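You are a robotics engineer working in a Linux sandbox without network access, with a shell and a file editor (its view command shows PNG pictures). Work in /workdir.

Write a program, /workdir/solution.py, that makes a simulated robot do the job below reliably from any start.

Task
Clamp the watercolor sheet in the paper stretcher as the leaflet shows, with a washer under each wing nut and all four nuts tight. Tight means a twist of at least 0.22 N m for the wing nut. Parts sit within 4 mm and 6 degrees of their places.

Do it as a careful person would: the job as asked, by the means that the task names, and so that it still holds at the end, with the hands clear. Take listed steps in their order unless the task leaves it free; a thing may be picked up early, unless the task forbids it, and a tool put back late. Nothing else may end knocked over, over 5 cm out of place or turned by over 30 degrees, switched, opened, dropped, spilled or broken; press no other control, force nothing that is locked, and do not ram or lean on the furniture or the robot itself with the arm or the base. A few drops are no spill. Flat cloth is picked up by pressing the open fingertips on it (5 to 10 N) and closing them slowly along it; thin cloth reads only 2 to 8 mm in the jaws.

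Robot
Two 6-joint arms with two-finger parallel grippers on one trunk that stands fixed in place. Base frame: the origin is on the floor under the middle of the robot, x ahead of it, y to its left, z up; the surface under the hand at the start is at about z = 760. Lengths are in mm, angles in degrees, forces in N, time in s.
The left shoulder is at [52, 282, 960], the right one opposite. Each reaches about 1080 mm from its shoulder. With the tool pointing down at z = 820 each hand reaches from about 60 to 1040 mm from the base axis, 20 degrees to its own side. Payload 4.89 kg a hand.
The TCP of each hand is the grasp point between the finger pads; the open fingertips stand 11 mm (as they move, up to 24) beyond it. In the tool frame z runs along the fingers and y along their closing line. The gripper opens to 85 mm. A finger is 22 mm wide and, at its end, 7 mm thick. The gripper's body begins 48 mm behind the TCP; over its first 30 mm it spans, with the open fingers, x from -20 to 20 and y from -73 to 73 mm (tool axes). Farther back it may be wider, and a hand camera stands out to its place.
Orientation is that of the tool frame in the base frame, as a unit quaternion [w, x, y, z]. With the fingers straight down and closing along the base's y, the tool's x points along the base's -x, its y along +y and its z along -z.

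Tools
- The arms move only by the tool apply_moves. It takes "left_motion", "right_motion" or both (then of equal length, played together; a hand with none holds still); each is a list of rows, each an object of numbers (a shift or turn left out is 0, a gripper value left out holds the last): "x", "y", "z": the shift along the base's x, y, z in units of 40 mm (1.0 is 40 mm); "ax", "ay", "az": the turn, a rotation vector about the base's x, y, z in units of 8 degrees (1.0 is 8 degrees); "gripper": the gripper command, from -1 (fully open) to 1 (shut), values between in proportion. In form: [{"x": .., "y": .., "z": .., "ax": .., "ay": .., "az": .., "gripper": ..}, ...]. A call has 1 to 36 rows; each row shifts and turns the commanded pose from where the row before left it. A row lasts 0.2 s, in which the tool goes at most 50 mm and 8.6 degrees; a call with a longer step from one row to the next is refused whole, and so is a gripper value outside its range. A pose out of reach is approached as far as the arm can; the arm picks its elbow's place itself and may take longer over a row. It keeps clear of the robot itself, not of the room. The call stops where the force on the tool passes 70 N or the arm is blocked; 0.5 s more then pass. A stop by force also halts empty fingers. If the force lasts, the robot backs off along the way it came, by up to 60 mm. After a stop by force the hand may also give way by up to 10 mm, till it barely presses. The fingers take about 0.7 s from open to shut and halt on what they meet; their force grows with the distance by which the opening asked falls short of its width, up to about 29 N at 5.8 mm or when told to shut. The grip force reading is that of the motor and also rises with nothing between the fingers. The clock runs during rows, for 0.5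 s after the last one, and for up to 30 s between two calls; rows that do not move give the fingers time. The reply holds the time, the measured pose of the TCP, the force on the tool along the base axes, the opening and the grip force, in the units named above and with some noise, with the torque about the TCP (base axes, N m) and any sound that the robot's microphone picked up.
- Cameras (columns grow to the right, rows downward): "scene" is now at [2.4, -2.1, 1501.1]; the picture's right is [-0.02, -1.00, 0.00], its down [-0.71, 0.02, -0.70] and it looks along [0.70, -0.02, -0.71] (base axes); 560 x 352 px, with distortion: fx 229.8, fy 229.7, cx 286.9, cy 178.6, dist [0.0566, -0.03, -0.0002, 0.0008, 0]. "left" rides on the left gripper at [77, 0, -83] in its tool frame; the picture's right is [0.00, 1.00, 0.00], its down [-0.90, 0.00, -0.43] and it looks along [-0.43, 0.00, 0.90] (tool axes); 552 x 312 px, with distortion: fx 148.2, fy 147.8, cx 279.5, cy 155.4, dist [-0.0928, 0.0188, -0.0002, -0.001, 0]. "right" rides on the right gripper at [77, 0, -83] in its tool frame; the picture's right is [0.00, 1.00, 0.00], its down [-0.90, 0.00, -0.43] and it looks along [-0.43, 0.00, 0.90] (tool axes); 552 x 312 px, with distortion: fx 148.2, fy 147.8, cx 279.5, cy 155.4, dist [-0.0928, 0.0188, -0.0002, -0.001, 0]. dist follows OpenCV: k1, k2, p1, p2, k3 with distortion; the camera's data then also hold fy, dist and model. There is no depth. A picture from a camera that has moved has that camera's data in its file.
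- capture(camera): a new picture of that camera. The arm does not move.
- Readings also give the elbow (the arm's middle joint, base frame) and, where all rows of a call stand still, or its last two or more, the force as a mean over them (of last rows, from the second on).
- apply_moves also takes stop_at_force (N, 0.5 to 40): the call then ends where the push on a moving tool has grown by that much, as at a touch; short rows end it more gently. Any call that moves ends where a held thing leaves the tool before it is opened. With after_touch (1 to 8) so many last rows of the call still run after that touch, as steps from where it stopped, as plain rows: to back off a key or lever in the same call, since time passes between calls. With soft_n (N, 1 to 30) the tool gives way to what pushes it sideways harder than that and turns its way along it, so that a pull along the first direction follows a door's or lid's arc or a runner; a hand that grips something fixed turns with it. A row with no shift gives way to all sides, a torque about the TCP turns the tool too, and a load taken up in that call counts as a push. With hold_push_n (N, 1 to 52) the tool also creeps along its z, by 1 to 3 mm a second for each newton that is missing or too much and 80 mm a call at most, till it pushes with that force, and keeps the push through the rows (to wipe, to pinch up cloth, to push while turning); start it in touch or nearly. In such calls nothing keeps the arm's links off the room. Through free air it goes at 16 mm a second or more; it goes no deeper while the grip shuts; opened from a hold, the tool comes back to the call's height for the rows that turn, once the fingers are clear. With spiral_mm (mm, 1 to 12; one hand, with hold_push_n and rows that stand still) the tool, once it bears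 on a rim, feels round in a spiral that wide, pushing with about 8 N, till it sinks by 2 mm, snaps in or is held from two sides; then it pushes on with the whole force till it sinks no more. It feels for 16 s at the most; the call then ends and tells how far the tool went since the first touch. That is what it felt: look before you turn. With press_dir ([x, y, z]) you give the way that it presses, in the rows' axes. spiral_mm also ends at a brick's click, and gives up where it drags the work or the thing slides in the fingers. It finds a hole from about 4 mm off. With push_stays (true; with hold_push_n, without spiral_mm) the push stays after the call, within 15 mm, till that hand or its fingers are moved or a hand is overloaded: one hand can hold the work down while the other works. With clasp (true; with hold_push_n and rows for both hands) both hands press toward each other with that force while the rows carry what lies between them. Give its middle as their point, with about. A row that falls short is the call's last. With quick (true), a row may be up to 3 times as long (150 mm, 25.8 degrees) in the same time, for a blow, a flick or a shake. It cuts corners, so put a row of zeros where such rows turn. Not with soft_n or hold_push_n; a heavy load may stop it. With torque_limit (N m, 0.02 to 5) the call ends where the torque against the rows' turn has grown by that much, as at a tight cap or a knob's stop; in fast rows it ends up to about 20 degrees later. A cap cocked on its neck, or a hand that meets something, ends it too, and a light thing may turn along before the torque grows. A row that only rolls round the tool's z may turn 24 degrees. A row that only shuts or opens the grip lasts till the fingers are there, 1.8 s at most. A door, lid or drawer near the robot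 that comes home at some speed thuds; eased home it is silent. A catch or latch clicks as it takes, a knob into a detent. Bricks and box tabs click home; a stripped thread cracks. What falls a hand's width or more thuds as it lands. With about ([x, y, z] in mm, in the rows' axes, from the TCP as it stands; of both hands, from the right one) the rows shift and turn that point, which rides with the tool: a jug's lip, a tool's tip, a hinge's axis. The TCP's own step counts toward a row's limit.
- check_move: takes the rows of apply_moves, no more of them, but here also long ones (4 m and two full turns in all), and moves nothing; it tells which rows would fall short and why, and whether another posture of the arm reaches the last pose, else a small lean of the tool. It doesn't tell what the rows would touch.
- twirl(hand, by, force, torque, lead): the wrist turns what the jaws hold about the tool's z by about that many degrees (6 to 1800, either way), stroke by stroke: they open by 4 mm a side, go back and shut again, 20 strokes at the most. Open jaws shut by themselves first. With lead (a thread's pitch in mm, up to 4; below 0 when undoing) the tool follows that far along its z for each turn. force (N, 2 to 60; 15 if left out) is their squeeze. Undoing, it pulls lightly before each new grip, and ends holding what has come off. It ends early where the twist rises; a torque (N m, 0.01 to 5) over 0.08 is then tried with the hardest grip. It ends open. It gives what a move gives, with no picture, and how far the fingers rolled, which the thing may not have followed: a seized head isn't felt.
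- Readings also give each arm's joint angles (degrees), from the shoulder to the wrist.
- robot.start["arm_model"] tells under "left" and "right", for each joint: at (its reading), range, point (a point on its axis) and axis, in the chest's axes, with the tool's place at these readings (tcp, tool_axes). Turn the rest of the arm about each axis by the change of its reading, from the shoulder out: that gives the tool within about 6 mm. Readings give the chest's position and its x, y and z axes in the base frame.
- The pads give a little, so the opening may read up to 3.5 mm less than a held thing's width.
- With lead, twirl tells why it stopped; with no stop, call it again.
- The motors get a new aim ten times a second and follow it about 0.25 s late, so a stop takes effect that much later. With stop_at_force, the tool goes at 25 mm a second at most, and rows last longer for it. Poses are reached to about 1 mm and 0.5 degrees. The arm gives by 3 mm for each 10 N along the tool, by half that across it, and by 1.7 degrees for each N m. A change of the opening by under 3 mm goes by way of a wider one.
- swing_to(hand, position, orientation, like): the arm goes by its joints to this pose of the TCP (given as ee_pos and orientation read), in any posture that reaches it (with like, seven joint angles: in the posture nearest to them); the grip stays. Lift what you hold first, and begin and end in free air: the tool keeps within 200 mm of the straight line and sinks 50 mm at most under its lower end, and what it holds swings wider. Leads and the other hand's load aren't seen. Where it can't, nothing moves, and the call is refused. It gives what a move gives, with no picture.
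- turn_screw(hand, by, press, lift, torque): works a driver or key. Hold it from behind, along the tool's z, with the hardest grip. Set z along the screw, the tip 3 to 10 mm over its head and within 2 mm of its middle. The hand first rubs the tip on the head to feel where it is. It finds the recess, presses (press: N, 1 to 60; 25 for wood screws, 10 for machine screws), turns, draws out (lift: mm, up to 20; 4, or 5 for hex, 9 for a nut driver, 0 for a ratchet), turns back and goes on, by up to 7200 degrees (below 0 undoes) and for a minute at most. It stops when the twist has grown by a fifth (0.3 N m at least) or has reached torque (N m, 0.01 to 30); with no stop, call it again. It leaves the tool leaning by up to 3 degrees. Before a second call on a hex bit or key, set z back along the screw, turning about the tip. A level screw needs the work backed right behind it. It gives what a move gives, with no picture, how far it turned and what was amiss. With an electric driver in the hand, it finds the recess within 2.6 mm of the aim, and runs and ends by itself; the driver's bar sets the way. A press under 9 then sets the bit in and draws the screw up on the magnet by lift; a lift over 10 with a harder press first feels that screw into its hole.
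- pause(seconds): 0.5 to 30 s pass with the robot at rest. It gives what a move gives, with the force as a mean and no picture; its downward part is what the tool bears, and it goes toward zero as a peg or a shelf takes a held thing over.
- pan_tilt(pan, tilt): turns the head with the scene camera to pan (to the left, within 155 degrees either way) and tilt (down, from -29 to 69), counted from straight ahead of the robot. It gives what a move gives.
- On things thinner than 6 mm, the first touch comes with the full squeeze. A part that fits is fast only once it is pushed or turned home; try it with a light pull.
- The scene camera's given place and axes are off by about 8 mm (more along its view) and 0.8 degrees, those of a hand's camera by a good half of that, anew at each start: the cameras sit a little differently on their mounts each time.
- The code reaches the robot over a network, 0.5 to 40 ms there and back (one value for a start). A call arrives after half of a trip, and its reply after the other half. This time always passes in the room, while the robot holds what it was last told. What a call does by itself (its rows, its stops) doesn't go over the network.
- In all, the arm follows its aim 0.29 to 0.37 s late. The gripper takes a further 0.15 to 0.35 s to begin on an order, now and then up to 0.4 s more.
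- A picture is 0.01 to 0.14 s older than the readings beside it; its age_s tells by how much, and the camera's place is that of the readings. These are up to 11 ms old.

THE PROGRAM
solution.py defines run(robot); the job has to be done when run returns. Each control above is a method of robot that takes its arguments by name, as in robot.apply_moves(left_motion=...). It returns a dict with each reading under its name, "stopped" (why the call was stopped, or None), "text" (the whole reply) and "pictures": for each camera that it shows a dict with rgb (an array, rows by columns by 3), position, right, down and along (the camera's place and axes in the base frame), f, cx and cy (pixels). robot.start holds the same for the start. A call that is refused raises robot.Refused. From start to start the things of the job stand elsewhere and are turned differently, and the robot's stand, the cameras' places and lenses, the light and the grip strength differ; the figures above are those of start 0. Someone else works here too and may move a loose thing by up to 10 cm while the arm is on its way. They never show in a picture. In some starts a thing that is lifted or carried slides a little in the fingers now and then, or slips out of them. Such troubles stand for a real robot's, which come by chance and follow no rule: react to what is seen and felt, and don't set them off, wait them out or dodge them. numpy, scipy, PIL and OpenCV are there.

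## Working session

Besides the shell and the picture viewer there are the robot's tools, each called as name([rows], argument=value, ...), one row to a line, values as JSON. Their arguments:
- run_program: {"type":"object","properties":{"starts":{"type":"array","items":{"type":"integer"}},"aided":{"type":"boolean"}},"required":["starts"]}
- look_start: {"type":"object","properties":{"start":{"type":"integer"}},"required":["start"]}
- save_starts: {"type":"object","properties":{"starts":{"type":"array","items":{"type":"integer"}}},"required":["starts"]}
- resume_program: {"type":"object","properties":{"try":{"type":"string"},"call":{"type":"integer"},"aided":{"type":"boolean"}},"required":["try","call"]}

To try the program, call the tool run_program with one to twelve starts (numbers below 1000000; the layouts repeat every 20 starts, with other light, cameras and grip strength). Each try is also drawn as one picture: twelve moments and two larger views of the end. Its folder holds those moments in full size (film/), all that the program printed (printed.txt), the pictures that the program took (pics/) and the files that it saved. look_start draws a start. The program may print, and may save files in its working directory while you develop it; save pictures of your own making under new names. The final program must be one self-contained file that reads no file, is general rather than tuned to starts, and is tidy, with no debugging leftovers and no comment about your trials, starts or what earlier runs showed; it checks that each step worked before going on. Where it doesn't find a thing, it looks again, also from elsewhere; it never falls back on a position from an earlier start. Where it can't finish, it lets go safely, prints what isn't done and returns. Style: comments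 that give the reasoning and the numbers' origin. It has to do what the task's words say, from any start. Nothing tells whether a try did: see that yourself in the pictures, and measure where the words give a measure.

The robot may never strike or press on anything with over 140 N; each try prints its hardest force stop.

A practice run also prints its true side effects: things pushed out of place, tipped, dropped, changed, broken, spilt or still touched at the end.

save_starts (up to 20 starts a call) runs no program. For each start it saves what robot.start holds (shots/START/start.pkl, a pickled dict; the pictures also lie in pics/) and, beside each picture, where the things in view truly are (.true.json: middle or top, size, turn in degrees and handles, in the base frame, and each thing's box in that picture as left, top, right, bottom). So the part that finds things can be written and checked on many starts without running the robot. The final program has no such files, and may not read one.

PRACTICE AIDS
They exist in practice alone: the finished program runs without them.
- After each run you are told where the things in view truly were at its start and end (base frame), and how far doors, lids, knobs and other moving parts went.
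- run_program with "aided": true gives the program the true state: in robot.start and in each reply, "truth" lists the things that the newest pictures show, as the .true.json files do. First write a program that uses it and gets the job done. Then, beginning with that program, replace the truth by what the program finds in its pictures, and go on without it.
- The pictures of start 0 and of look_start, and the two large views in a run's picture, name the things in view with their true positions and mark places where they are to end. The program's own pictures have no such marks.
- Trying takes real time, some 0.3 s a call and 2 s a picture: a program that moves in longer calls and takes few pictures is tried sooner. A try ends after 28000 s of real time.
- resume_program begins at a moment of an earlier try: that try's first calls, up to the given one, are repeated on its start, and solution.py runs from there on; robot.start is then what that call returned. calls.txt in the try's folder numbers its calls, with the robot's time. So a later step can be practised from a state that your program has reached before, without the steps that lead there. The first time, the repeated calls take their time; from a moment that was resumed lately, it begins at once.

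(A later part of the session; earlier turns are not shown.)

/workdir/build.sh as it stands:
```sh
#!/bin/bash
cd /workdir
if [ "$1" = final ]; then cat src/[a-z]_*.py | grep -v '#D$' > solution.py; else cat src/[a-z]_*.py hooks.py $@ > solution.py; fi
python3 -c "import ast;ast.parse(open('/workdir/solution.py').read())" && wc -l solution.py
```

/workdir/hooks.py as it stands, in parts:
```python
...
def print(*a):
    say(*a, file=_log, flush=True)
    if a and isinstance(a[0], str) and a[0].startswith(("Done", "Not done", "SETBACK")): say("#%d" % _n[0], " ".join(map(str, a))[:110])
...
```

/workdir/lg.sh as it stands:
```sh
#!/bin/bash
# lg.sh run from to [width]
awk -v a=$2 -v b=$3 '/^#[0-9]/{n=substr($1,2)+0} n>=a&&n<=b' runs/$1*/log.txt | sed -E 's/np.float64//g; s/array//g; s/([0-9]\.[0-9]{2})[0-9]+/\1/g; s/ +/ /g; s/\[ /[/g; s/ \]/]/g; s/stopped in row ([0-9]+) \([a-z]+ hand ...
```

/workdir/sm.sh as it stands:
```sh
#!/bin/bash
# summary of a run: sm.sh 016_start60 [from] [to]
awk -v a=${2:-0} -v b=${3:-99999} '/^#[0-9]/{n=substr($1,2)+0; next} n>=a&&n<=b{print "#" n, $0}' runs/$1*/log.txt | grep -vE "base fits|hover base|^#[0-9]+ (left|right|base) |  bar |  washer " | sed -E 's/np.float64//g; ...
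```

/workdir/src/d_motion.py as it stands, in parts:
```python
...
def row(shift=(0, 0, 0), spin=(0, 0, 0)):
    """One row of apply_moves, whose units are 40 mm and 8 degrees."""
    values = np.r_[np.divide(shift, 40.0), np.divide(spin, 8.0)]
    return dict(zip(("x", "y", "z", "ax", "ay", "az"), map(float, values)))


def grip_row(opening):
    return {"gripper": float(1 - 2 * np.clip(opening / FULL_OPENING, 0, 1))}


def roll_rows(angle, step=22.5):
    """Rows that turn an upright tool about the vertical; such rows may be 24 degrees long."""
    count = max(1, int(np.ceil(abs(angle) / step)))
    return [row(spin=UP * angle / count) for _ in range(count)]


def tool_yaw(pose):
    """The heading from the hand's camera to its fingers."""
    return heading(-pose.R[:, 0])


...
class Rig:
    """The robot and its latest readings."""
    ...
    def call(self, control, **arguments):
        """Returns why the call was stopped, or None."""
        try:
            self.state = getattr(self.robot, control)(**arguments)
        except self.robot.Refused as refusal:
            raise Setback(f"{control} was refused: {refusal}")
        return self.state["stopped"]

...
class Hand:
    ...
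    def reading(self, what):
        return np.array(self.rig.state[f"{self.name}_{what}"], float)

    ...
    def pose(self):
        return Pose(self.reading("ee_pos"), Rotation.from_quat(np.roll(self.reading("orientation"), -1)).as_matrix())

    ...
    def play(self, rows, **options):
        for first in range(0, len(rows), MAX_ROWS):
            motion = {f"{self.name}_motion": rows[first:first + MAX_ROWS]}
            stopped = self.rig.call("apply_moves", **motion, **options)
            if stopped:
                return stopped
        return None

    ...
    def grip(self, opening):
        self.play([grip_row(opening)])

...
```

```bash
cd /workdir; ./lg.sh 016_start69 340 440 200 | grep -v "^TWIST" | sed -E 's/\{.*\}//' | awk '!/ n1 /||NR%1==0' | cut -c1-190
```

```text
#340 t496 r n1 [570.4 64.8 850.8] yaw 132.5 lean 0.1 F [0. -1.4 -0.4] T [-0.03 -0.05 -0.02] w 3.8  
#341 t498 r n3 [571.7 64.8 845.3] yaw 132.5 lean 0.1 F [0.4 -0.5 0.4] T [0.02 -0.02 0.04] w 3.8  
#342 t499 r n3 [570.8 65.7 845.3] yaw 132.5 lean 0.1 F [-0.7 0.2 -0.1] T [-0.02 -0.05 -0.02] w 3.8  
#343 t500 r n3 [570.9 64.6 845.4] yaw 132.5 lean 0.1 F [-0.8 0.2 1.2] T [0.03 0.05 0.01] w 3.3  
#344 t502 r n8 [570.4 64.4 841.3] yaw 132.5 lean 0.2 F [0.1 -0.7 -0.5] T [0.01 0.05 -0.02] w 3.3  STOP7 touch
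DEPTH wing nut 1.4 off [-0.13 -0.47]
#345 t505 r n12 [572. 65.6 840.7] yaw -117.2 lean 0.3 F [0.6 2.9 4.2] T [0. 0.04 0.06] w 3.8  
 fore 2.0 [0.6 2.9 4.2]
#346 t506 r n2 [571. 64.1 841.2] yaw -117.3 lean 0.4 F [-0.7 1.9 -3.9] T [0.08 0.01 0.04] w 3.1 
#347 t508 r n6 [571.3 64.1 841.7] yaw -117.3 lean 0.4 F [-0.9 1.3 -3.5] T [0.05 -0.01 0.02] w 3.1 
#348 t510 r n3 [571.2 64.3 840.7] yaw -117.3 lean 0.2 F [-0.3 -0.2 0.2] T [0. -0.05 0.02] w 3.1  STOP3 touch
#349 t514 r n10 [571.4 64.4 840.4] yaw 62.5 lean 0.3 F [0.1 0.2 -0.4] T [0. -0.03 0.06] w 51.8 
#350 t515 r n1 [571.2 64.5 840.4] yaw 62.7 lean 0.4 F [-1.1 0.4 0.5] T [-0.02 0.03 0.02] w 3.2 
#351 t518 r n9 [570.8 63.9 840.2] yaw -117.7 lean 0.3 F [-4.1 -2.2 2.4] T [0.1 0. 0.01] w 3.4  
#352 t522 r n10 [570.8 63.8 838.3] yaw 62.3 lean 0.3 F [0.8 0.3 0.] T [-0.01 0.01 -0.02] w 51.8 
#353 t524 r n1 [570.8 64. 839.2] yaw 62.4 lean 0.3 F [-0.6 -0.4 1.7] T [0.03 -0.05 -0.01] w 3.3 
#354 t526 r n8 [571.5 65.7 838.8] yaw -117.0 lean 0.6 F [0.9 3.3 3.4] T [0.07 -0.08 0.03] w 3.6  
#355 t530 r n10 [571.1 64.1 837.2] yaw 62.5 lean 0.3 F [0.5 1.2 0.2] T [0.02 0. 0.03] w 52.1 
#356 t532 r n1 [571.1 64.3 838.6] yaw 62.5 lean 0.3 F [-0.5 -0.3 3.] T [-0.02 0.03 -0.01] w 3.2 
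#357 t534 r n9 [571. 64.4 838.] yaw -117.3 lean 0.4 F [-2.8 -0.2 5.3] T [-0.01 0.01 0.] w 3.8  
#358 t538 r n10 [570.8 64. 836.] yaw 62.5 lean 0.0 F [0.2 0. -0.2] T [-0.01 0.03 0.] w 52.2 
#359 t540 r n1 [570.7 64.5 838.4] yaw 62.5 lean 0.1 F [-0.9 -0.3 6.4] T [0.03 0.01 -0.01] w 2.9 
#360 t543 r n8 [570.3 63.6 838.1] yaw -117.2 lean 0.4 F [-4.5 -4.4 6.7] T [0.09 -0.04 0.02] w 3.5  
#361 t547 r n10 [571.2 63.9 837.] yaw 62.4 lean 0.4 F [-0.4 -0.4 0.2] T [0. 0. -0.02] w 51.9 
#362 t549 r n1 [570.6 64. 837.8] yaw 62.5 lean 0.5 F [-1.7 1. 2.1] T [0.02 0.06 -0.02] w 3.1 
#363 t551 r n9 [570.2 63.7 837.3] yaw -117.3 lean 0.4 F [-1.9 -0.3 5.1] T [-0.01 0.04 0.08] w 3.6  
#364 t555 r n10 [570.9 63.3 835.8] yaw 62.4 lean 0.5 F [-0.9 0. -0.3] T [-0.01 -0.02 -0.01] w 52.2 
#365 t557 r n1 [570.6 63.4 837.] yaw 62.5 lean 0.5 F [-2.4 -0.1 1.4] T [0.03 0.01 0.02] w 3.5 
#366 t560 r n9 [570.7 64.2 836.5] yaw -117.3 lean 0.1 F [0.4 3.5 1.3] T [0. -0.01 0.03] w 3.7  
#367 t563 r n10 [570.8 63.5 835.3] yaw 62.5 lean 0.1 F [0.5 0.6 -0.3] T [0.05 0.01 0.01] w 51.9 
#368 t565 r n1 [570.7 64.3 836.6] yaw 62.5 lean 0.0 F [-0.6 -1. 4.2] T [0. 0.05 -0.05] w 3.3 
#369 t567 r n9 [570.6 64. 836.1] yaw -117.5 lean 0.1 F [-1. 0.1 2.3] T [0. 0.02 0.02] w 3.7  
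#370 t570 r n10 [570.4 63.6 835.2] yaw 62.4 lean 0.1 F [0.4 -0.5 -0.5] T [0.02 -0.01 0.] w 52.3 
#371 t572 r n1 [570.5 63.8 836.3] yaw 62.5 lean 0.3 F [-0.2 -0.1 2.2] T [0.02 0. 0.02] w 3.2 
#372 t575 r n9 [570.6 64.2 835.8] yaw -117.3 lean 0.3 F [-1.4 -0.5 4.5] T [0.01 0.05 0.] w 3.8  
#373 t579 r n10 [570.3 63.8 834.5] yaw 62.4 lean 0.3 F [0.1 0.5 0.7] T [-0.01 0. 0.01] w 52.5 
#374 t580 r n1 [570.3 64.2 836.] yaw 62.5 lean 0.3 F [0. 0.6 3.2] T [0.01 -0.02 0.01] w 3.5 
#375 t583 r n9 [570.1 64. 835.5] yaw -117.5 lean 0.1 F [-0.5 -1.4 5.2] T [0.01 0.02 0.04] w 3.5  
#376 t587 r n10 [570.1 64.1 834.6] yaw 62.4 lean 0.3 F [0.1 -0.1 1.2] T [0.02 -0.03 -0.02] w 52.0 
#377 t588 r n1 [570.2 64.2 835.1] yaw 62.4 lean 0.2 F [0.1 -0.5 2.5] T [0.01 -0.01 0.02] w 3.1 
#378 t591 r n8 [570.1 63.7 834.6] yaw -117.3 lean 0.2 F [-1. -3.9 6.6] T [0. 0. 0.07] w 3.7  
#379 t595 r n10 [570.4 63.9 833.1] yaw 62.5 lean 0.4 F [0.4 1. 0.4] T [-0.01 0.01 0.02] w 51.7 
#380 t597 r n1 [570.4 64.2 834.6] yaw 62.6 lean 0.3 F [-0.3 0.1 2.5] T [-0.05 -0.06 0.07] w 3.2 
#381 t599 r n9 [570.1 63.9 834.2] yaw -109.6 lean 0.1 F [0.2 1.1 -1.2] T [-0.28 0.13 -0.23] w 3.7  STOP9 torque grew by the amount asked; the commanded pose is 
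#382 t600 r n1 [569.9 63.8 834.3] yaw -108.8 lean 0.1 F [-1.4 -1.8 0.7] T [0.05 0. -0.16] w 3.7 
#383 t601 r n1 [569.8 63.8 834.3] yaw -108.8 lean 0.1 F [-1.2 -2.6 -0.5] T [0.08 0.01 -0.07] w 3.7 
#384 t602 r n1 [569.9 63.8 834.3] yaw -108.7 lean 0.0 F [-2.7 -1.9 0.7] T [-0.02 0. -0.07] w 3.7 
#385 t603 r n8 [569.9 64. 834.2] yaw -110.8 lean 0.1 F [-0.2 0.1 0.4] T [0. -0.03 -0.32] w 3.7  STOP3 torque grew by the amount asked; the commanded pose is now the me 
#386 t604 r n1 [569.7 63.9 834.2] yaw -110.0 lean 0.2 F [-0.6 0.1 0.6] T [0.01 -0.02 -0.17] w 3.7 
#387 t605 r n1 [569.7 63.8 834.2] yaw -110.0 lean 0.0 F [-1.1 -1. -0.3] T [-0.03 0.01 -0.11] w 3.7 
#388 t606 r n1 [569.7 63.9 834.2] yaw -110.0 lean 0.0 F [0. -1.5 0.] T [0.04 0.03 -0.11] w 3.7 
#389 t607 r n8 [569.8 63.9 834.2] yaw -111.6 lean 0.1 F [0. 0.8 -0.2] T [-0.04 0. -0.27] w 3.7  STOP3 torque grew by the amount asked; the commanded pose is now the me 
#390 t608 r n1 [569.8 63.9 834.2] yaw -111.1 lean 0.2 F [-0.3 -0.1 -0.2] T [-0.03 0.01 -0.17] w 3.7 
#391 t609 r n1 [569.7 63.9 834.2] yaw -111.0 lean 0.2 F [0.3 0.3 0.3] T [0.02 0.01 -0.13] w 3.7 
#392 t610 r n1 [569.7 63.9 834.2] yaw -111.0 lean 0.2 F [-0.2 0.4 -0.1] T [0.08 -0.04 -0.07] w 3.7 
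#393 t611 r n8 [569.7 63.9 834.2] yaw -112.3 lean 0.1 F [0.2 0.3 -0.5] T [0. 0.01 -0.26] w 3.7  STOP3 torque grew by the amount asked; the commanded pose is now the me 
#394 t612 r n1 [569.7 63.9 834.2] yaw -111.9 lean 0.1 F [0.4 -0.4 -0.2] T [0.02 -0.01 -0.14] w 3.7 
#395 t612 r n1 [569.7 63.9 834.2] yaw -111.8 lean 0.1 F [0.1 0.2 -0.8] T [0.02 -0.02 -0.1] w 3.7 
#396 t613 r n1 [569.7 63.8 834.2] yaw -111.8 lean 0.1 F [-0.9 -0.2 0.5] T [0.02 0. -0.1] w 3.7 
#397 t614 r n8 [569.7 63.9 834.2] yaw -113.0 lean 0.1 F [0.5 -0.6 0.9] T [0.01 -0.01 -0.17] w 3.7  STOP3 torque grew by the amount asked; the commanded pose is now the me 
#398 t615 r n1 [569.7 63.9 834.2] yaw -112.8 lean 0.1 F [0.5 0. 0.2] T [0.02 -0.04 -0.09] w 3.7 
#399 t616 r n1 [569.7 63.9 834.2] yaw -112.8 lean 0.1 F [0.9 -0.3 -0.3] T [0. 0.01 -0.1] w 3.7 
#400 t617 r n1 [569.7 63.9 834.2] yaw -112.7 lean 0.1 F [-0.1 -0.1 1.4] T [0.01 0. -0.07] w 3.7 
#401 t618 r n8 [569.7 63.9 834.2] yaw -114.3 lean 0.1 F [0.1 1. 0.9] T [0.03 -0.01 -0.24] w 3.7  STOP3 torque grew by the amount asked; the commanded pose is now the me 
#402 t619 r n1 [569.7 63.9 834.2] yaw -113.9 lean 0.2 F [-0.5 0.7 0.7] T [0.03 -0.05 -0.17] w 3.7 
#403 t620 r n1 [569.7 63.8 834.2] yaw -113.8 lean 0.2 F [0.5 1.3 -1.3] T [-0.01 0.02 -0.14] w 3.7 
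#404 t621 r n1 [569.7 63.9 834.2] yaw -113.8 lean 0.2 F [0.2 0.6 -1.1] T [0. -0.02 -0.1] w 3.7 
#405 t622 r n8 [569.7 63.9 834.2] yaw -115.0 lean 0.2 F [0.3 0.2 -1.5] T [-0.01 -0.01 -0.26] w 3.7  STOP3 torque grew by the amount asked; the commanded pose is now the me 
#406 t625 r n10 [569.8 64.1 834.5] yaw 65.7 lean 0.1 F [0.1 0.1 0.3] T [0. 0.01 0.04] w 52.9 
#407 t627 r n1 [569.7 64.1 834.5] yaw 65.3 lean 0.1 F [0.1 -1.1 -0.2] T [0.05 -0.04 -0.1] w 3.6 
#408 t628 r n9 [569.7 64.1 834.5] yaw 61.2 lean 0.2 F [-0.1 1.2 1.3] T [0.07 -0.1 -0.43] w 3.6  STOP2 torque grew by the amount asked; the commanded pose is now
#409 t629 r n1 [569.6 64. 834.4] yaw 62.4 lean 0.1 F [-2.1 -1. 1.5] T [-0.06 0.03 -0.24] w 3.6 
#410 t630 r n1 [569.6 64. 834.4] yaw 62.6 lean 0.2 F [-1.5 -0.3 -0.9] T [-0.03 0.03 -0.17] w 3.6 
#411 t631 r n1 [569.6 64. 834.4] yaw 62.6 lean 0.0 F [-0.6 -0.7 -0.1] T [0.02 -0.03 -0.16] w 3.6 
#412 t632 r n8 [569.7 64.1 834.4] yaw 60.9 lean 0.1 F [0.3 1.4 0.2] T [-0.03 0.03 -0.32] w 3.6  STOP3 torque grew by the amount asked; the commanded pose is now the me 
#413 t632 r n1 [569.6 64.1 834.4] yaw 61.6 lean 0.2 F [-0.7 1. 0.4] T [0.02 0.02 -0.19] w 3.6 
#414 t634 r n1 [569.6 64.1 834.4] yaw 61.7 lean 0.0 F [-0.1 -0.7 0.] T [0.05 -0.01 -0.11] w 3.6 
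#415 t634 r n1 [569.6 64. 834.4] yaw 61.7 lean 0.1 F [0.2 0.3 0.4] T [0.01 0. -0.15] w 3.6 
#416 t635 r n8 [569.6 64. 834.4] yaw 60.4 lean 0.2 F [0.4 0.5 -0.6] T [-0.02 0. -0.24] w 3.6  STOP3 torque grew by the amount asked; the commanded pose is now the me 
#417 t636 r n1 [569.6 64. 834.4] yaw 60.8 lean 0.1 F [0.1 0. 0.1] T [0.01 -0.03 -0.11] w 3.6 
#418 t637 r n1 [569.6 64. 834.4] yaw 60.9 lean 0.2 F [0.5 0.6 -0.1] T [0.05 -0.05 -0.12] w 3.6 
#419 t638 r n1 [569.6 64. 834.4] yaw 60.9 lean 0.2 F [0.9 0.1 -0.1] T [0.04 -0.04 -0.11] w 3.6 
#420 t639 r n8 [569.6 64.1 834.4] yaw 59.5 lean 0.1 F [0.6 0.1 0.7] T [0.01 0. -0.16] w 3.1  STOP3 torque grew by the amount asked; the commanded pose is now the me 
#421 t640 r n1 [569.6 64. 834.4] yaw 59.7 lean 0.2 F [-0.3 -0.1 -0.6] T [-0.03 -0.02 -0.06] w 3.3 
#422 t641 r n1 [569.6 64. 834.4] yaw 59.7 lean 0.2 F [-0.2 -0.4 0.] T [0.05 -0.01 -0.07] w 3.3 
#423 t642 r n1 [569.6 64. 834.4] yaw 59.7 lean 0.2 F [-0.3 -1.2 0.8] T [-0.01 0.02 -0.03] w 3.0 
#424 t643 r n8 [569.6 64. 834.4] yaw 58.2 lean 0.1 F [-0.2 0.1 0.5] T [0.01 0. -0.3] w 3.4  STOP3 torque grew by the amount asked; the commanded pose is now the me 
#425 t644 r n1 [569.6 64. 834.4] yaw 58.7 lean 0.2 F [-0.2 0.3 0.2] T [-0.05 0.02 -0.2] w 3.4 
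#426 t645 r n1 [569.5 64. 834.4] yaw 58.7 lean 0.2 F [0.2 0.4 0.6] T [0.01 -0.02 -0.17] w 3.4 
#427 t646 r n1 [569.5 64. 834.4] yaw 58.8 lean 0.2 F [0.9 0.2 0.5] T [0.03 -0.03 -0.1] w 3.4 
#428 t647 r n8 [569.5 64. 834.4] yaw 57.6 lean 0.2 F [0.9 -0.4 0.] T [-0.04 0. -0.23] w 3.4  STOP3 torque grew by the amount asked; the commanded pose is now the me 
#429 t648 r n1 [569.5 64. 834.4] yaw 57.9 lean 0.3 F [-0.2 -1. 2.5] T [-0.07 0.04 -0.12] w 3.4 
#430 t648 r n1 [569.5 64. 834.4] yaw 57.9 lean 0.3 F [-0.5 -0.1 0.4] T [0.01 -0.06 -0.1] w 3.4 
#431 t649 r n1 [569.5 64. 834.4] yaw 57.9 lean 0.3 F [-0.1 0.5 -0.3] T [0. -0.01 -0.06] w 3.4 
#432 t650 r n8 [569.5 64. 834.4] yaw 56.7 lean 0.4 F [-0.6 0.3 -0.3] T [0.05 -0.01 -0.13] w 3.2  STOP3 torque grew by the amount asked; the commanded pose is now the me 
#433 t651 r n8 [569.4 63.9 834.4] yaw 53.2 lean 0.3 F [-0.7 -0.3 0.8] T [-0.02 0. -0.52] w 3.7  STOP2 torque grew by the amount asked; the commanded pose is now
#434 t652 r n1 [569.3 63.7 834.5] yaw 54.5 lean 0.3 F [-0.8 -0.8 0.6] T [0.07 -0.02 -0.4] w 3.7 
#435 t653 r n1 [569.3 63.7 834.5] yaw 54.7 lean 0.4 F [-1.2 -1.2 0.5] T [-0.04 0.02 -0.27] w 3.7 
#436 t654 r n1 [569.3 63.7 834.5] yaw 54.8 lean 0.4 F [-1.8 -0.9 0.5] T [0.01 -0.01 -0.18] w 3.7 
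NUT [-0.96 1.74 -1.34]
#437 t655 r n1 [569.3 63.7 834.5] yaw 54.8 lean 0.4 F [0.6 -0.6 0.2] T [-0.03 0.02 0.01] w 30.1 
== a wing nut
#438 t656 r n1 [568.2 63.1 868.8] yaw 54.8 lean 0.4 F [-0.2 -0.2 0.9] T [-0.02 0. 0.02] w 30.1 
#439 t660 r n17 [714. -612.7 838.] yaw 0.3 lean 0.1 F [0.5 0.4 -0.4] T [0. 0.01 -0.03] w 19.8 
#440 look right
```

```bash
cd /workdir; ./lg.sh 016_start69 644 668 240 | grep -v "^TWIST" | cut -c1-240; echo; ./lg.sh 016_start70 505 536 240 | grep -v "^TWIST" | cut -c1-240
```

```text
#644 t1006 r n10 [691.7 69.7 834.2] yaw 58.2 lean 0.4 F [-0.5 -0.3 -0.7] T [-0.03 0. 0.01] w 52.2 
#645 t1008 r n1 [691.8 69.9 835.8] yaw 58.2 lean 0.3 F [-1.2 -0.6 2.8] T [0. 0.02 0.03] w 3.2 
#646 t1010 r n9 [691.4 69.7 835.5] yaw -121.4 lean 0.2 F [-1.4 -0.1 3.] T [-0.01 0.04 0.09] w 3.8 {'hold_push_n': 4, 'torque_limit': 0.32} 
#647 t1014 r n10 [691.6 69.8 834.] yaw 58.2 lean 0.3 F [0.5 -0.3 0.] T [-0.01 -0.03 -0.05] w 52.2 
#648 t1016 r n1 [691.6 70. 835.] yaw 58.3 lean 0.3 F [-0.2 -0.1 3.1] T [0.01 -0.02 0.05] w 3.3 
#649 t1018 r n9 [691.8 69.4 834.5] yaw -60.7 lean 0.0 F [0.5 0.5 2.1] T [0.04 -0.08 0.64] w 4.3 {'hold_push_n': 4, 'torque_limit': 0.32} STOP8 torque grew by the amount asked; the commanded pose is now the me 
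#650 t1019 r n1 [691.7 69.4 834.5] yaw -56.1 lean 0.1 F [-0.7 -0.1 -0.5] T [-0.09 -0.04 0.06] w 3.2 
#651 t1020 r n1 [691.7 69.4 834.5] yaw -56.1 lean 0.1 F [0.1 -0.5 0.8] T [-0.03 -0.04 0.] w 3.2 
#652 t1021 r n1 [691.7 69.4 834.5] yaw -56.1 lean 0.1 F [0.2 -0.7 -0.5] T [-0.02 -0.03 0.02] w 3.2 
#653 t1022 r n8 [692.1 69.1 834.5] yaw -59.1 lean 0.1 F [0. -1.2 -0.1] T [-0.08 -0.07 0.04] w 3.5 {'torque_limit': 0.34} STOP3 torque grew by the amount asked; the commanded pose is now the me 
#654 t1023 r n1 [692.1 69.1 834.5] yaw -58.9 lean 0.1 F [1.8 -1.5 0.4] T [-0.04 -0.03 0.06] w 3.5 
#655 t1024 r n1 [692.1 69.1 834.5] yaw -58.9 lean 0.1 F [1. -1.6 0.4] T [0. -0.06 0.06] w 3.5 
#656 t1025 r n1 [692.1 69.1 834.5] yaw -58.9 lean 0.1 F [1.4 -1.9 0.1] T [-0.02 -0.02 0.06] w 3.5 
#657 t1026 r n8 [691.9 69. 834.5] yaw -59.7 lean 0.3 F [0.1 0. -0.9] T [-0.02 -0.05 0.2] w 3.5 {'torque_limit': 0.38} STOP3 torque grew by the amount asked; the commanded pose is now the me 
#658 t1027 r n1 [691.9 69. 834.5] yaw -59.5 lean 0.3 F [-0.4 -0.9 0.3] T [-0.04 -0.02 0.28] w 3.5 
#659 t1028 r n1 [691.9 69. 834.4] yaw -59.5 lean 0.3 F [-0.9 0.3 -0.9] T [-0.01 -0.01 0.24] w 3.5 
#660 t1028 r n1 [691.9 69. 834.4] yaw -59.5 lean 0.3 F [-0.3 -0.7 -0.2] T [0.01 -0.03 0.26] w 3.5 
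#661 t1030 r n8 [691.9 68.7 834.4] yaw -63.8 lean 0.3 F [-0.4 -0.2 -0.1] T [-0.01 -0.02 0.71] w 5.1 {'torque_limit': 0.58} STOP3 torque grew by the amount asked; the commanded pose is now the me 
#662 t1031 r n1 [691.9 68.4 834.4] yaw -63.5 lean 0.3 F [0.5 -1.5 -1.3] T [-0.11 -0.09 0.75] w 4.9 
#663 t1032 r n1 [691.9 68.3 834.4] yaw -63.5 lean 0.3 F [0. -1. 0.1] T [-0.08 -0.1 0.78] w 4.9 
#664 t1033 r n1 [691.9 68.3 834.4] yaw -63.5 lean 0.3 F [0.9 -1.1 -0.2] T [0.06 0. 0.75] w 4.9 
#665 t1035 r n8 [692.6 67.8 834.5] yaw -87.1 lean 0.5 F [1. -5.3 0.9] T [-0.11 0. 0.99] w 11.5 {'torque_limit': 1.08} 
#666 t1038 r n10 [692.2 69. 834.6] yaw 91.2 lean 0.1 F [0.2 0.5 0.8] T [-0.02 -0.02 0.02] w 52.8 
#667 t1040 r n1 [692.2 68.6 834.5] yaw 92.8 lean 0.2 F [-0.3 -3.3 0.1] T [0.01 0.04 0.88] w 11.8 
#668 t1041 r n1 [692.3 68.6 834.6] yaw 91.3 lean 0.3 F [-0.5 0.5 0.2] T [0.02 -0.01 0.01] w 52.3 

#505 t751 r n1 [701.3 125. 834.7] yaw 55.5 lean 0.1 F [-0.6 -0.2 -0.1] T [0.02 -0.02 -0.08] w 3.6 
#506 t752 r n1 [701.3 125.1 834.7] yaw 55.5 lean 0.1 F [-0.2 -0.2 -0.3] T [0.01 0.02 -0.05] w 3.6 
#507 t752 r n1 [701.3 125.1 834.7] yaw 55.5 lean 0.1 F [1. -0.7 -0.6] T [0. -0.01 -0.09] w 3.6 
#508 t753 r n8 [701.3 125.1 834.7] yaw 54.3 lean 0.1 F [0.7 0.9 0.2] T [-0.04 0.01 -0.11] w 3.2 {'torque_limit': 0.24} STOP3 torque grew by the amount asked; the commanded pose is now the me 
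#509 t754 r n8 [701.3 125.1 834.7] yaw 51.4 lean 0.1 F [-0.4 -0.6 0.9] T [-0.01 0.02 -0.47] w 3.9 {'hold_push_n': 4, 'torque_limit': 0.32} STOP2 torque grew by the amount asked; the commanded pose is now the me 
#510 t755 r n1 [701.3 125.1 834.7] yaw 51.8 lean 0.1 F [-1. -0.9 -0.5] T [0.06 -0.07 -0.38] w 3.7 
#511 t756 r n1 [701.3 125.1 834.7] yaw 52.0 lean 0.1 F [0.9 1. -0.3] T [-0.01 0.02 -0.24] w 3.7 
#512 t757 r n1 [701.3 125.1 834.7] yaw 52.0 lean 0.1 F [1.3 0.9 0.1] T [0. 0.01 -0.22] w 3.7 
#513 t758 r n8 [701.5 125.1 834.7] yaw 51.1 lean 0.1 F [0.1 -0.5 -0.5] T [0. 0.02 -0.07] w 3.4 {'torque_limit': 0.05} STOP2 torque grew by the amount asked; the commanded pose is now the me 
#514 t758 r n1 [701.5 125.1 834.7] yaw 51.2 lean 0.1 F [1.6 -0.2 0.8] T [-0.02 -0.03 -0.04] w 3.4 
#515 t759 r n1 [701.5 125.1 834.7] yaw 51.2 lean 0.1 F [0.3 -0.4 0.9] T [0.01 -0.01 -0.05] w 3.4 
#516 t760 r n1 [701.5 125.1 834.7] yaw 51.2 lean 0.1 F [1.5 -0.5 -0.3] T [-0.01 0.01 -0.09] w 3.4 
#517 t761 r n8 [701.5 125.1 834.7] yaw 50.6 lean 0.1 F [1.1 -0.9 -0.3] T [0. -0.02 0.04] w 3.5 {'torque_limit': 0.26} STOP3 torque grew by the amount asked; the commanded pose is now the me 
#518 t762 r n1 [701.5 125.1 834.7] yaw 50.6 lean 0.1 F [-0.6 -0.2 -0.6] T [0.07 0.01 0.12] w 3.5 
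#519 t762 r n1 [701.5 125.1 834.7] yaw 50.6 lean 0.1 F [-0.6 -0.2 0.2] T [-0.01 -0.01 0.08] w 3.5 
#520 t763 r n1 [701.5 125.1 834.7] yaw 50.6 lean 0.1 F [0.1 0.3 0.6] T [-0.01 0.01 0.11] w 3.5 
#521 t764 r n8 [701.5 125.1 834.7] yaw 49.0 lean 0.1 F [-0.2 -0.3 1.1] T [0.02 -0.01 0.31] w 3.5 {'torque_limit': 0.42} STOP3 torque grew by the amount asked; the commanded pose is now the me 
#522 t765 r n1 [701.6 125.1 834.7] yaw 48.9 lean 0.2 F [-0.1 0.1 0.3] T [0.09 -0.05 0.25] w 3.5 
#523 t766 r n1 [701.5 125.1 834.7] yaw 48.9 lean 0.2 F [0.9 -0.3 -0.2] T [-0.01 0.05 0.25] w 3.5 
#524 t767 r n1 [701.5 125.1 834.7] yaw 48.8 lean 0.2 F [-0.4 -0.4 0.7] T [0.03 -0.01 0.23] w 3.5 
#525 t771 r n8 [702.1 124.4 834.3] yaw 25.5 lean 0.4 F [0.6 -1.2 0.7] T [0. 0.06 0.66] w 5.9 {'torque_limit': 0.56} 
#526 t773 r n7 [701.6 124.1 833.9] yaw -42.9 lean 0.4 F [-2.1 -2.5 1.9] T [-0.05 -0.01 0.69] w 7.5 {'hold_push_n': 4, 'torque_limit': 0.32} STOP5 torque grew by the amount asked; the commanded pose is now the me 
#527 t773 r n1 [701.6 124.1 833.9] yaw -42.8 lean 0.4 F [-2.7 -1.6 2.2] T [-0.04 -0.03 0.69] w 7.5 
#528 t774 r n1 [701.7 124.1 833.9] yaw -42.8 lean 0.3 F [-2.9 -1.4 0.9] T [-0.02 0.09 0.69] w 7.3 
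#529 t775 r n1 [701.7 124.1 833.9] yaw -42.8 lean 0.3 F [-0.7 -1.6 0.4] T [0.03 0.1 0.67] w 7.3 
#530 t777 r n8 [702.1 123.8 834.2] yaw -66.1 lean 0.6 F [-1.7 -2.9 2.3] T [-0.01 0.15 1.2] w 17.2 {'torque_limit': 1.00} 
#531 t778 r n3 [701. 123.8 833.5] yaw -88.5 lean 0.5 F [-0.3 -1.2 1.1] T [0.02 -0.01 0.79] w 15.1 {'hold_push_n': 4, 'torque_limit': 0.32} STOP3 torque grew by the amount asked; the commanded pose is now the me 
#532 t779 r n1 [700.9 123.4 833.5] yaw -88.9 lean 0.6 F [-1.6 -1. 1.] T [-0.15 -0.09 0.82] w 15.1 
#533 t780 r n1 [700.9 123.4 833.6] yaw -88.9 lean 0.6 F [-2.3 -2.2 0.5] T [0.2 0.12 0.85] w 15.1 
#534 t781 r n1 [700.8 123.4 833.6] yaw -88.9 lean 0.6 F [-1.4 -2.6 0.7] T [-0.06 0.03 0.84] w 14.8 
#535 t784 r n8 [699.7 123. 833.7] yaw -111.4 lean 0.7 F [-4.1 -5.8 0.7] T [0.04 0.18 1.7] w 22.9 {'torque_limit': 1.15} 
#536 t787 r n10 [701.7 123.9 833.5] yaw 65.8 lean 0.4 F [-0.3 -0.7 0.5] T [0. 0.02 0.03] w 51.8 
```

```bash
cd /workdir; ls runs/; ls runs/016_start69 | grep -v "^v[0-9]" ; cat runs/016_start69/printed.txt | tail -5; sed -n '378,384p' runs/016_start69/calls.txt; ./sm.sh 016_start60 0 99999 110 | grep -E "TWIST|NUT|fore |wing nut" | awk '{printf "%s | ", $0} END{print ""}' | cut -c1-3000
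```

```text
002_start14
003_start0
004_start0
005_start0
006_start0
007_start22
007_start29
007_start33
007_start34
007_start35
007_start36
008_start22
008_start29
009_start40
009_start47
009_start50
009_start55
010_start40
010_start42
010_start47
010_start55
011_start60
011_start69
011_start70
011_start74
012_start60
013_start70
014_start11
014_start7
015_start11
015_start7
016_start60
016_start69
016_start70
016_start74
calls.txt
film
film.png
log.txt
pics
printed.txt
solution.py
#762 SETBACK the stretcher was not found
#770 SETBACK the stretcher was not found
#778 SETBACK the stretcher was not found
#786 SETBACK the stretcher was not found
#786 Not done: a wing nut and what follows (the stretcher was not found).
378 591.1 s apply_moves
379 594.8 s apply_moves
380 596.7 s apply_moves
381 599.4 s apply_moves
382 600.3 s apply_moves
383 601.2 s apply_moves
384 602.1 s apply_moves
#114 before 4.18 | #115 before 3.78 | #116 before 3.68 | #132 before 6.96 | #133 before 7.06 | #134 before 6.96 | #174 before 8.48 | #175 before 8.38 | #176 before 8.38 | #191 before 5.37 | #302 before 10.8 | #307 == a wing nut | #316 locate wing nut [781.52 -337.45 771.] -> (([780.88, -332.98, 768.65]), 114.1, 15.3) | #321 take wing nut [0.08 0.38 -0.04] 0.68 | #344 locate wing nut [711.35 86.46 780.8] -> (([713.92, 87.54, 780.8]), 0.3, 0.0) | #347 take wing nut [0.02 -0.14 -0.05] 0.63 | #361 DEPTH wing nut -0.0 off [0.2 -0.11] | #363 fore 2.0 [-2.3 -4.4 2.2] | #405 TWIST 10 0.12 -107.0 [662.1 186.9 834.6] | #409 TWIST 10 0.08 -108.0 [662.1 187. 834.6] | #413 TWIST 10 0.09 -109.3 [662.1 187. 834.6] | #417 TWIST 10 0.11 -110.2 [662.1 187. 834.6] | #421 TWIST 10 0.12 -111.4 [662.1 187. 834.6] | #425 TWIST 10 0.09 -112.3 [662.1 187. 834.6] | #432 TWIST 11 0.22 62.5 [661.8 186.7 834.] | #436 TWIST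 11 0.06 61.7 [661.8 186.7 834.] | #440 TWIST 11 0.12 60.7 [661.8 186.7 834.] | #444 TWIST 11 0.12 59.5 [661.8 186.7 834.] | #448 TWIST 11 0.05 58.4 [661.7 186.7 834.] | #452 TWIST 11 0.13 57.2 [661.7 186.7 834.] | #457 TWIST 12 0.33 52.4 [661.6 186.7 834.] | #457 NUT [-1.6 4.69 -1.84] | #458 == a wing nut | #467 locate wing nut [779.89 -387.83 771.] -> (([784.09, -394.98, 760.]), 118.0, 0.0) | #472 take wing nut [0.16 -0.19 -0.] 0.78 | #484 DEPTH wing nut 0.8 off [-0.43 0.32] | #485 fore 1.7 [-0.3 -0.6 3.9] | #524 TWIST 10 0.14 -120.8 [754.8 -15.6 834.7] | #528 TWIST 10 0.10 -121.8 [754.8 -15.6 834.7] | #532 TWIST 10 0.1 -123.0 [754.8 -15.5 834.7] | #536 TWIST 10 0.15 -124.1 [754.8 -15.5 834.7] | #540 TWIST 10 0.15 -125.3 [754.8 -15.5 834.7] | #544 TWIST 10 0.13 -126.3 [754.8 -15.5 834.7] | #551 TWIST 11 0.21 49.4 [754.7 -15.5 834.7] | #555 TWIST 11 0.05 48.4 [754.7 -15.5 834.7] | #559 TWIST 11 0.12 47.2 [754.7 -15.5 834.7] | #563 TWIST 11 0.08 46.3 [754.7 -15.5 834.7] | #567 TWIST 11 0.05 45.2 [754.7 -15.4 834.7] | #571 TWIST 11 0.12 44.2 [754.7 -15.3 834.7] | #576 TWIST 12 0.32 40.0 [754.8 -15.3 834.7] | #576 NUT [-1.32 -0.73 -1.14] | #577 == a wing nut | #586 locate wing nut [589.77 -340.7 771.] -> (([588.91, -339.06, 760.]), 68.2, 0.0) | #591 take wing nut [-0.45 0.15 -0.04] 0.69 | #615 locate wing nut [710.21 85.23 780.8] -> (([708.7 , 85.01, 780.8]), -0.2, 0.0) | #620 take wing nut [0.49 0.06 -0.03] 0.71 | #633 DEPTH wing nut 1.2 off [-0.17 -0.56] | #634 fore 1.8 [-1.4 3.7 4.3] | #673 TWIST 10 -0.57 -94.6 [783.8 165.8 834.1] | #678 TWIST 11 -0.22 -139.0 [784.5 167. 835.2] | #682 SETBACK the fingers lost the wing nut | #732 Not done: a wing nut and what follows (the stretcher was not found). | 
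```

```bash
cd /workdir; cat x2.py; cat dev.py; cat sh.py; cat tr.py
```

```text
def run(robot):
  try:
    job=Job(robot); job.survey(); h=job.right
    hand,nut=job.locate(NUT); job.see_base(hand)
    nut=facing(nut,0)
    job.take(hand, NUT, nut, nut * from_above(UP * NUT_TIPS, 4), 3.6, 18)
    held=hand.load.held
    def truth():
        p=robot.capture(camera="right")
        return [(t.get("centre"),t.get("yaw"),t.get("tilt")) for t in p["truth"] if t["name"] in("wing nut","paper stretcher") and apart(np.array(t["centre"]),stud)<120]
    for k,(dx,dy) in enumerate([(2.2,0),(0,-2.5),(-2.5,1.5),(1.5,1.5)]):
        job.see_base(hand)
        studs=job.base(np.c_[STUDS,np.zeros(4)]); stud=studs[np.argmin(studs[:,0]+studs[:,1])]
        def at(z): return flat((stud[0]+dx,stud[1]+dy,807+z),120)*held.inverse()
        h.travel(at(30)); h.go(at(8),step=10); h.settle(at(3))
        h.shift(-UP*7,step=1.2,stop_at_force=3); d0=at(0).p[2]-h.pose.p[2]; t0=truth()
        h.play([row()]*3,hold_push_n=5,spiral_mm=4)
        print("P",(dx,dy),round(d0,2),round(at(0).p[2]-h.pose.p[2],2),(h.pose(held.p)-stud)[:2],h.reading("force"),t0,truth()); print("P",job.rig.state["text"][:330].replace("\n"," "))
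        if k<3: h.shift(UP*8,step=2)
    for k in range(8):
        h.play(roll_rows(-30),hold_push_n=4); d=round(at(0).p[2]-h.pose.p[2],2)
        h.shift(UP*3,step=2); print("R",d,round(h.wound(h.pose)),"pull",h.lift(),round(at(0).p[2]-h.pose.p[2],2),truth())
        h.shift(-UP*3,step=2)
  except Exception: print(traceback.format_exc()); say(traceback.format_exc()[-300:])
import sys,glob,os,pickle,json,time
exec(open('/workdir/src/a_geometry.py').read()); exec(open('/workdir/src/b_vision.py').read())
if os.path.exists('/workdir/src/c_finding.py'): exec(open('/workdir/src/c_finding.py').read())
from sh import sheet
np.set_printoptions(precision=2,suppress=True,linewidth=160)
def loadrun(d,redo=False):
    D=pickle.load(open(d+'/data.pkl','rb'))
    V={n:View(p,tool=Pose(*pose)) for n,c,p,pose in D['tags']}
    for n,c,p,pose in D['tags']: V[n].hand=c
    T=D['truth']; get=lambda n:[t for t in T if t['name']==n]
    P=np.array(get('watercolor sheet')[0]['centre']); x=P[0]-36; yb=P[1]-590
    if redo or not os.path.exists(d+'/fix2.npy'):
        t=time.time()
        fr,z,e=calibrate([V['R%d'%i] for i in range(5)],(x-170,x+130,yb-360,yb+200),760,True); print(fr,z,e)
        fl,z,e=calibrate([V['L%d'%i] for i in range(1,5)],(x-170,x+130,P[1]-220,P[1]+330),760,True); print(fl,z,e,time.time()-t)
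        np.save(d+'/fix2.npy',np.array([fl,fr]))
    fl,fr=np.load(d+'/fix2.npy')
    cast={'right':np.median([V['R%d'%i].cast for i in range(5)],0),'left':np.median([V['L%d'%i].cast for i in range(1,5)],0)}
    for v in V.values(): v.cast=cast[v.hand]; v.set_mount(fl if v.hand=='left' else fr)
    return V,get,D,x,yb
def draw(v,items,k=3,crop=None,gain=1.4,pad=15,size=None):
    im=np.clip(cv2.resize(v.rgb,None,fx=k,fy=k,interpolation=cv2.INTER_CUBIC)*gain,0,255).astype('u1'); al=[]
    for s,p in items:
        pts,n,_=outline(s,p,v); uv=v.project(pts); al.append(uv)
        for a in uv:
            if abs(a).max()<2000: cv2.circle(im,(int((a[0]+.5)*k),int((a[1]+.5)*k)),1,(0,255,0),-1)
    if size:
        c=(np.median(np.concatenate(al),0)*k).astype(int); im=cv2.copyMakeBorder(im,size,size,size,size,0); c=np.clip(c,0,[552*k,312*k])
        return im[c[1]+size-size//2:c[1]+size+size//2,c[0]+size-size//2:c[0]+size+size//2]
    if crop: im=im[crop[1]*k:crop[3]*k,crop[0]*k:crop[2]*k]
    return im
def lv(d,n):
    D=pickle.load(open('%s/v%04d.pkl'%(glob.glob('/workdir/runs/'+d+'*')[0],n),'rb')); p,R=D['given']
    v=View(dict(rgb=D['rgb'],position=p,right=R[:,0],down=R[:,1],along=R[:,2],f=D['focal'][0],fy=D['focal'][1],cx=D['middle'][0],cy=D['middle'][1],dist=D['dist']),D['mount'],D['cast'],Pose(*D['tool']),D['opening']); v.hand=D['hand']; return v
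import sys,pickle,numpy as np,cv2
from PIL import Image
def load(f):
    if f.endswith('.pkl'): return pickle.load(open(f,'rb'))['pic']['rgb']
    return np.array(Image.open(f).convert('RGB'))
def sheet(files,crop=None,k=3,cols=2,out='/workdir/v/a.png',gain=1):
    ims=[]
    for f in files:
        a=load(f) if isinstance(f,str) else f
        if crop: a=a[crop[1]:crop[3],crop[0]:crop[2]]
        a=cv2.resize(a,None,fx=k,fy=k,interpolation=cv2.INTER_CUBIC)
        if gain!=1: a=np.clip(a*float(gain),0,255).astype(np.uint8)
        ims.append(a)
    h=max(a.shape[0] for a in ims); w=max(a.shape[1] for a in ims)
    rows=(len(ims)+cols-1)//cols
    W=np.zeros((rows*h,cols*w,3),np.uint8)
    for i,a in enumerate(ims): W[(i//cols)*h:(i//cols)*h+a.shape[0],(i%cols)*w:(i%cols)*w+a.shape[1]]=a
    Image.fromarray(W).save(out)
import json,pickle
def truth(s):
    th={}
    for c in ['scene','left','right']:
        for t in json.load(open(f'/workdir/shots/{s}/pics/000_{c}.true.json'))['things']:
            th[(t['name'],tuple(t.get('centre',t.get('top',[]))))]=t
    return list(th.values())
```

```bash
cd /workdir; cat > x3.py <<'EOF'
def run(robot):
  try:
    rig=Rig(robot); h=rig.right
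    def T(): return h.reading("ft_torque")[2]
    def tr():
        p=robot.capture(camera="right")
        return [{k:v for k,v in t.items() if k not in("box","size")} for t in p.get("truth",[]) if t["name"] in("wing nut","paper stretcher") and t.get("centre",[0,0,0])[2]>765 and t.get("centre")[1]>-200]
    print("P start",tool_yaw(h.pose),h.pose.p,tr())
    h.play(roll_rows(-140,10),hold_push_n=4)
    h.play([grip_row(52)]+roll_rows(180)); h.grip(0)
    def sweep(step,n,limit):
        for k in range(n):
            h.play(roll_rows(step,1.0)); a=T(); y=tool_yaw(h.pose)
            h.play([row()]*5); b=T()
            print("P %.1f %.2f | %.1f %.2f w%.1f z%.1f"%(y,a,tool_yaw(h.pose),b,h.opening,h.pose.p[2]),h.reading("force"),rig.state.get("sound") or "")
            if abs(b)>limit: break
    sweep(-3,40,0.42)
    print("P",tr())
    rig.call("pause",seconds=5); print("P pause",T(),tool_yaw(h.pose))
    h.grip(20); h.grip(0); print("P regrip",T(),tool_yaw(h.pose),h.opening)
    sweep(3,16,0.6)
    print("P",tr())
    h.play(roll_rows(-90,3),torque_limit=0.3); print("P lim",T(),tool_yaw(h.pose),rig.state["text"][:300])
    sweep(-1.2,30,0.4)
    print("P",tr())
    h.grip(30)
  except Exception: print(traceback.format_exc()); say(traceback.format_exc()[-300:])
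EOF
./build.sh x3.py
```

```text
1586 solution.py
```

resume_program(try="016_start69", call=380, aided=true)

```text
start 69: the program ran to its end; ended at 895 s after 184 calls; force stops 0; side effects: none; picture: runs/017_start69/film.png
truly, at the start (base frame, mm): paper stretcher middle [631.0, -26.0, 784.0], turned -89.0 degrees; watercolor sheet middle [664.0, 250.0, 785.0], turned -90.0 degrees; short lap bar middle [506.0, -273.0, 777.0], turned -72.0 degrees; long lap bar middle [658.0, -335.0, 783.0], turned -90.0 degrees; short lap bar middle [677.0, -199.0, 771.0], turned 1.0 degrees; long lap bar middle [734.0, -436.0, 775.0], turned -110.0 degrees; nylon washer middle [543.0, 340.0, 777.0], turned -90.0 degrees; nylon washer middle [543.0, 280.0, 777.0], turned -90.0 degrees; nylon washer middle [543.0, 220.0, 777.0], turned -90.0 degrees; nylon washer middle [543.0, 160.0, 777.0], turned -90.0 degrees; wing nut middle [658.0, -529.0, 770.0], turned -73.0 degrees; wing nut middle [487.0, -447.0, 770.0], turned 44.0 degrees; wing nut middle [548.0, -466.0, 778.0], turned -83.0 degrees; wing nut middle [607.0, -555.0, 770.0], turned -115.0 degrees; stretcher bar board middle [628.0, -350.0, 768.0], turned -90.0 degrees; paper rest board middle [628.0, 250.0, 772.0], turned -90.0 degrees
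truly, at the end (base frame, mm): paper stretcher middle [636.0, -30.0, 784.0], turned -89.0 degrees; watercolor sheet middle [635.0, -29.0, 781.0], turned -88.0 degrees; short lap bar middle [635.0, 62.0, 788.0], turned 1.0 degrees; long lap bar middle [575.0, -31.0, 789.0], turned -89.0 degrees; short lap bar middle [639.0, -122.0, 788.0], turned 1.0 degrees; long lap bar middle [698.0, -29.0, 788.0], turned -89.0 degrees; nylon washer middle [543.0, 340.0, 777.0], turned -90.0 degrees; nylon washer middle [543.0, 280.0, 777.0], turned -90.0 degrees; nylon washer middle [543.0, 220.0, 777.0], turned -90.0 degrees; nylon washer middle [573.0, 62.0, 797.0], turned 170.0 degrees; wing nut middle [658.0, -529.0, 770.0], turned -73.0 degrees; wing nut middle [487.0, -447.0, 770.0], turned 44.0 degrees; wing nut middle [573.0, 61.0, 810.0], turned -74.0 degrees; wing nut middle [607.0, -555.0, 770.0], turned -115.0 degrees; paper rest board middle [628.0, 250.0, 772.0], turned -90.0 degrees; stretcher leaflet middle [872.0, -50.0, 895.0], turned -90.0 degrees
truly, parts that move: watercolour set lid turns from 0 (shut) to 184 (open) degrees: -0 at the start, -0 to -0 on the way, -0 at the end
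```

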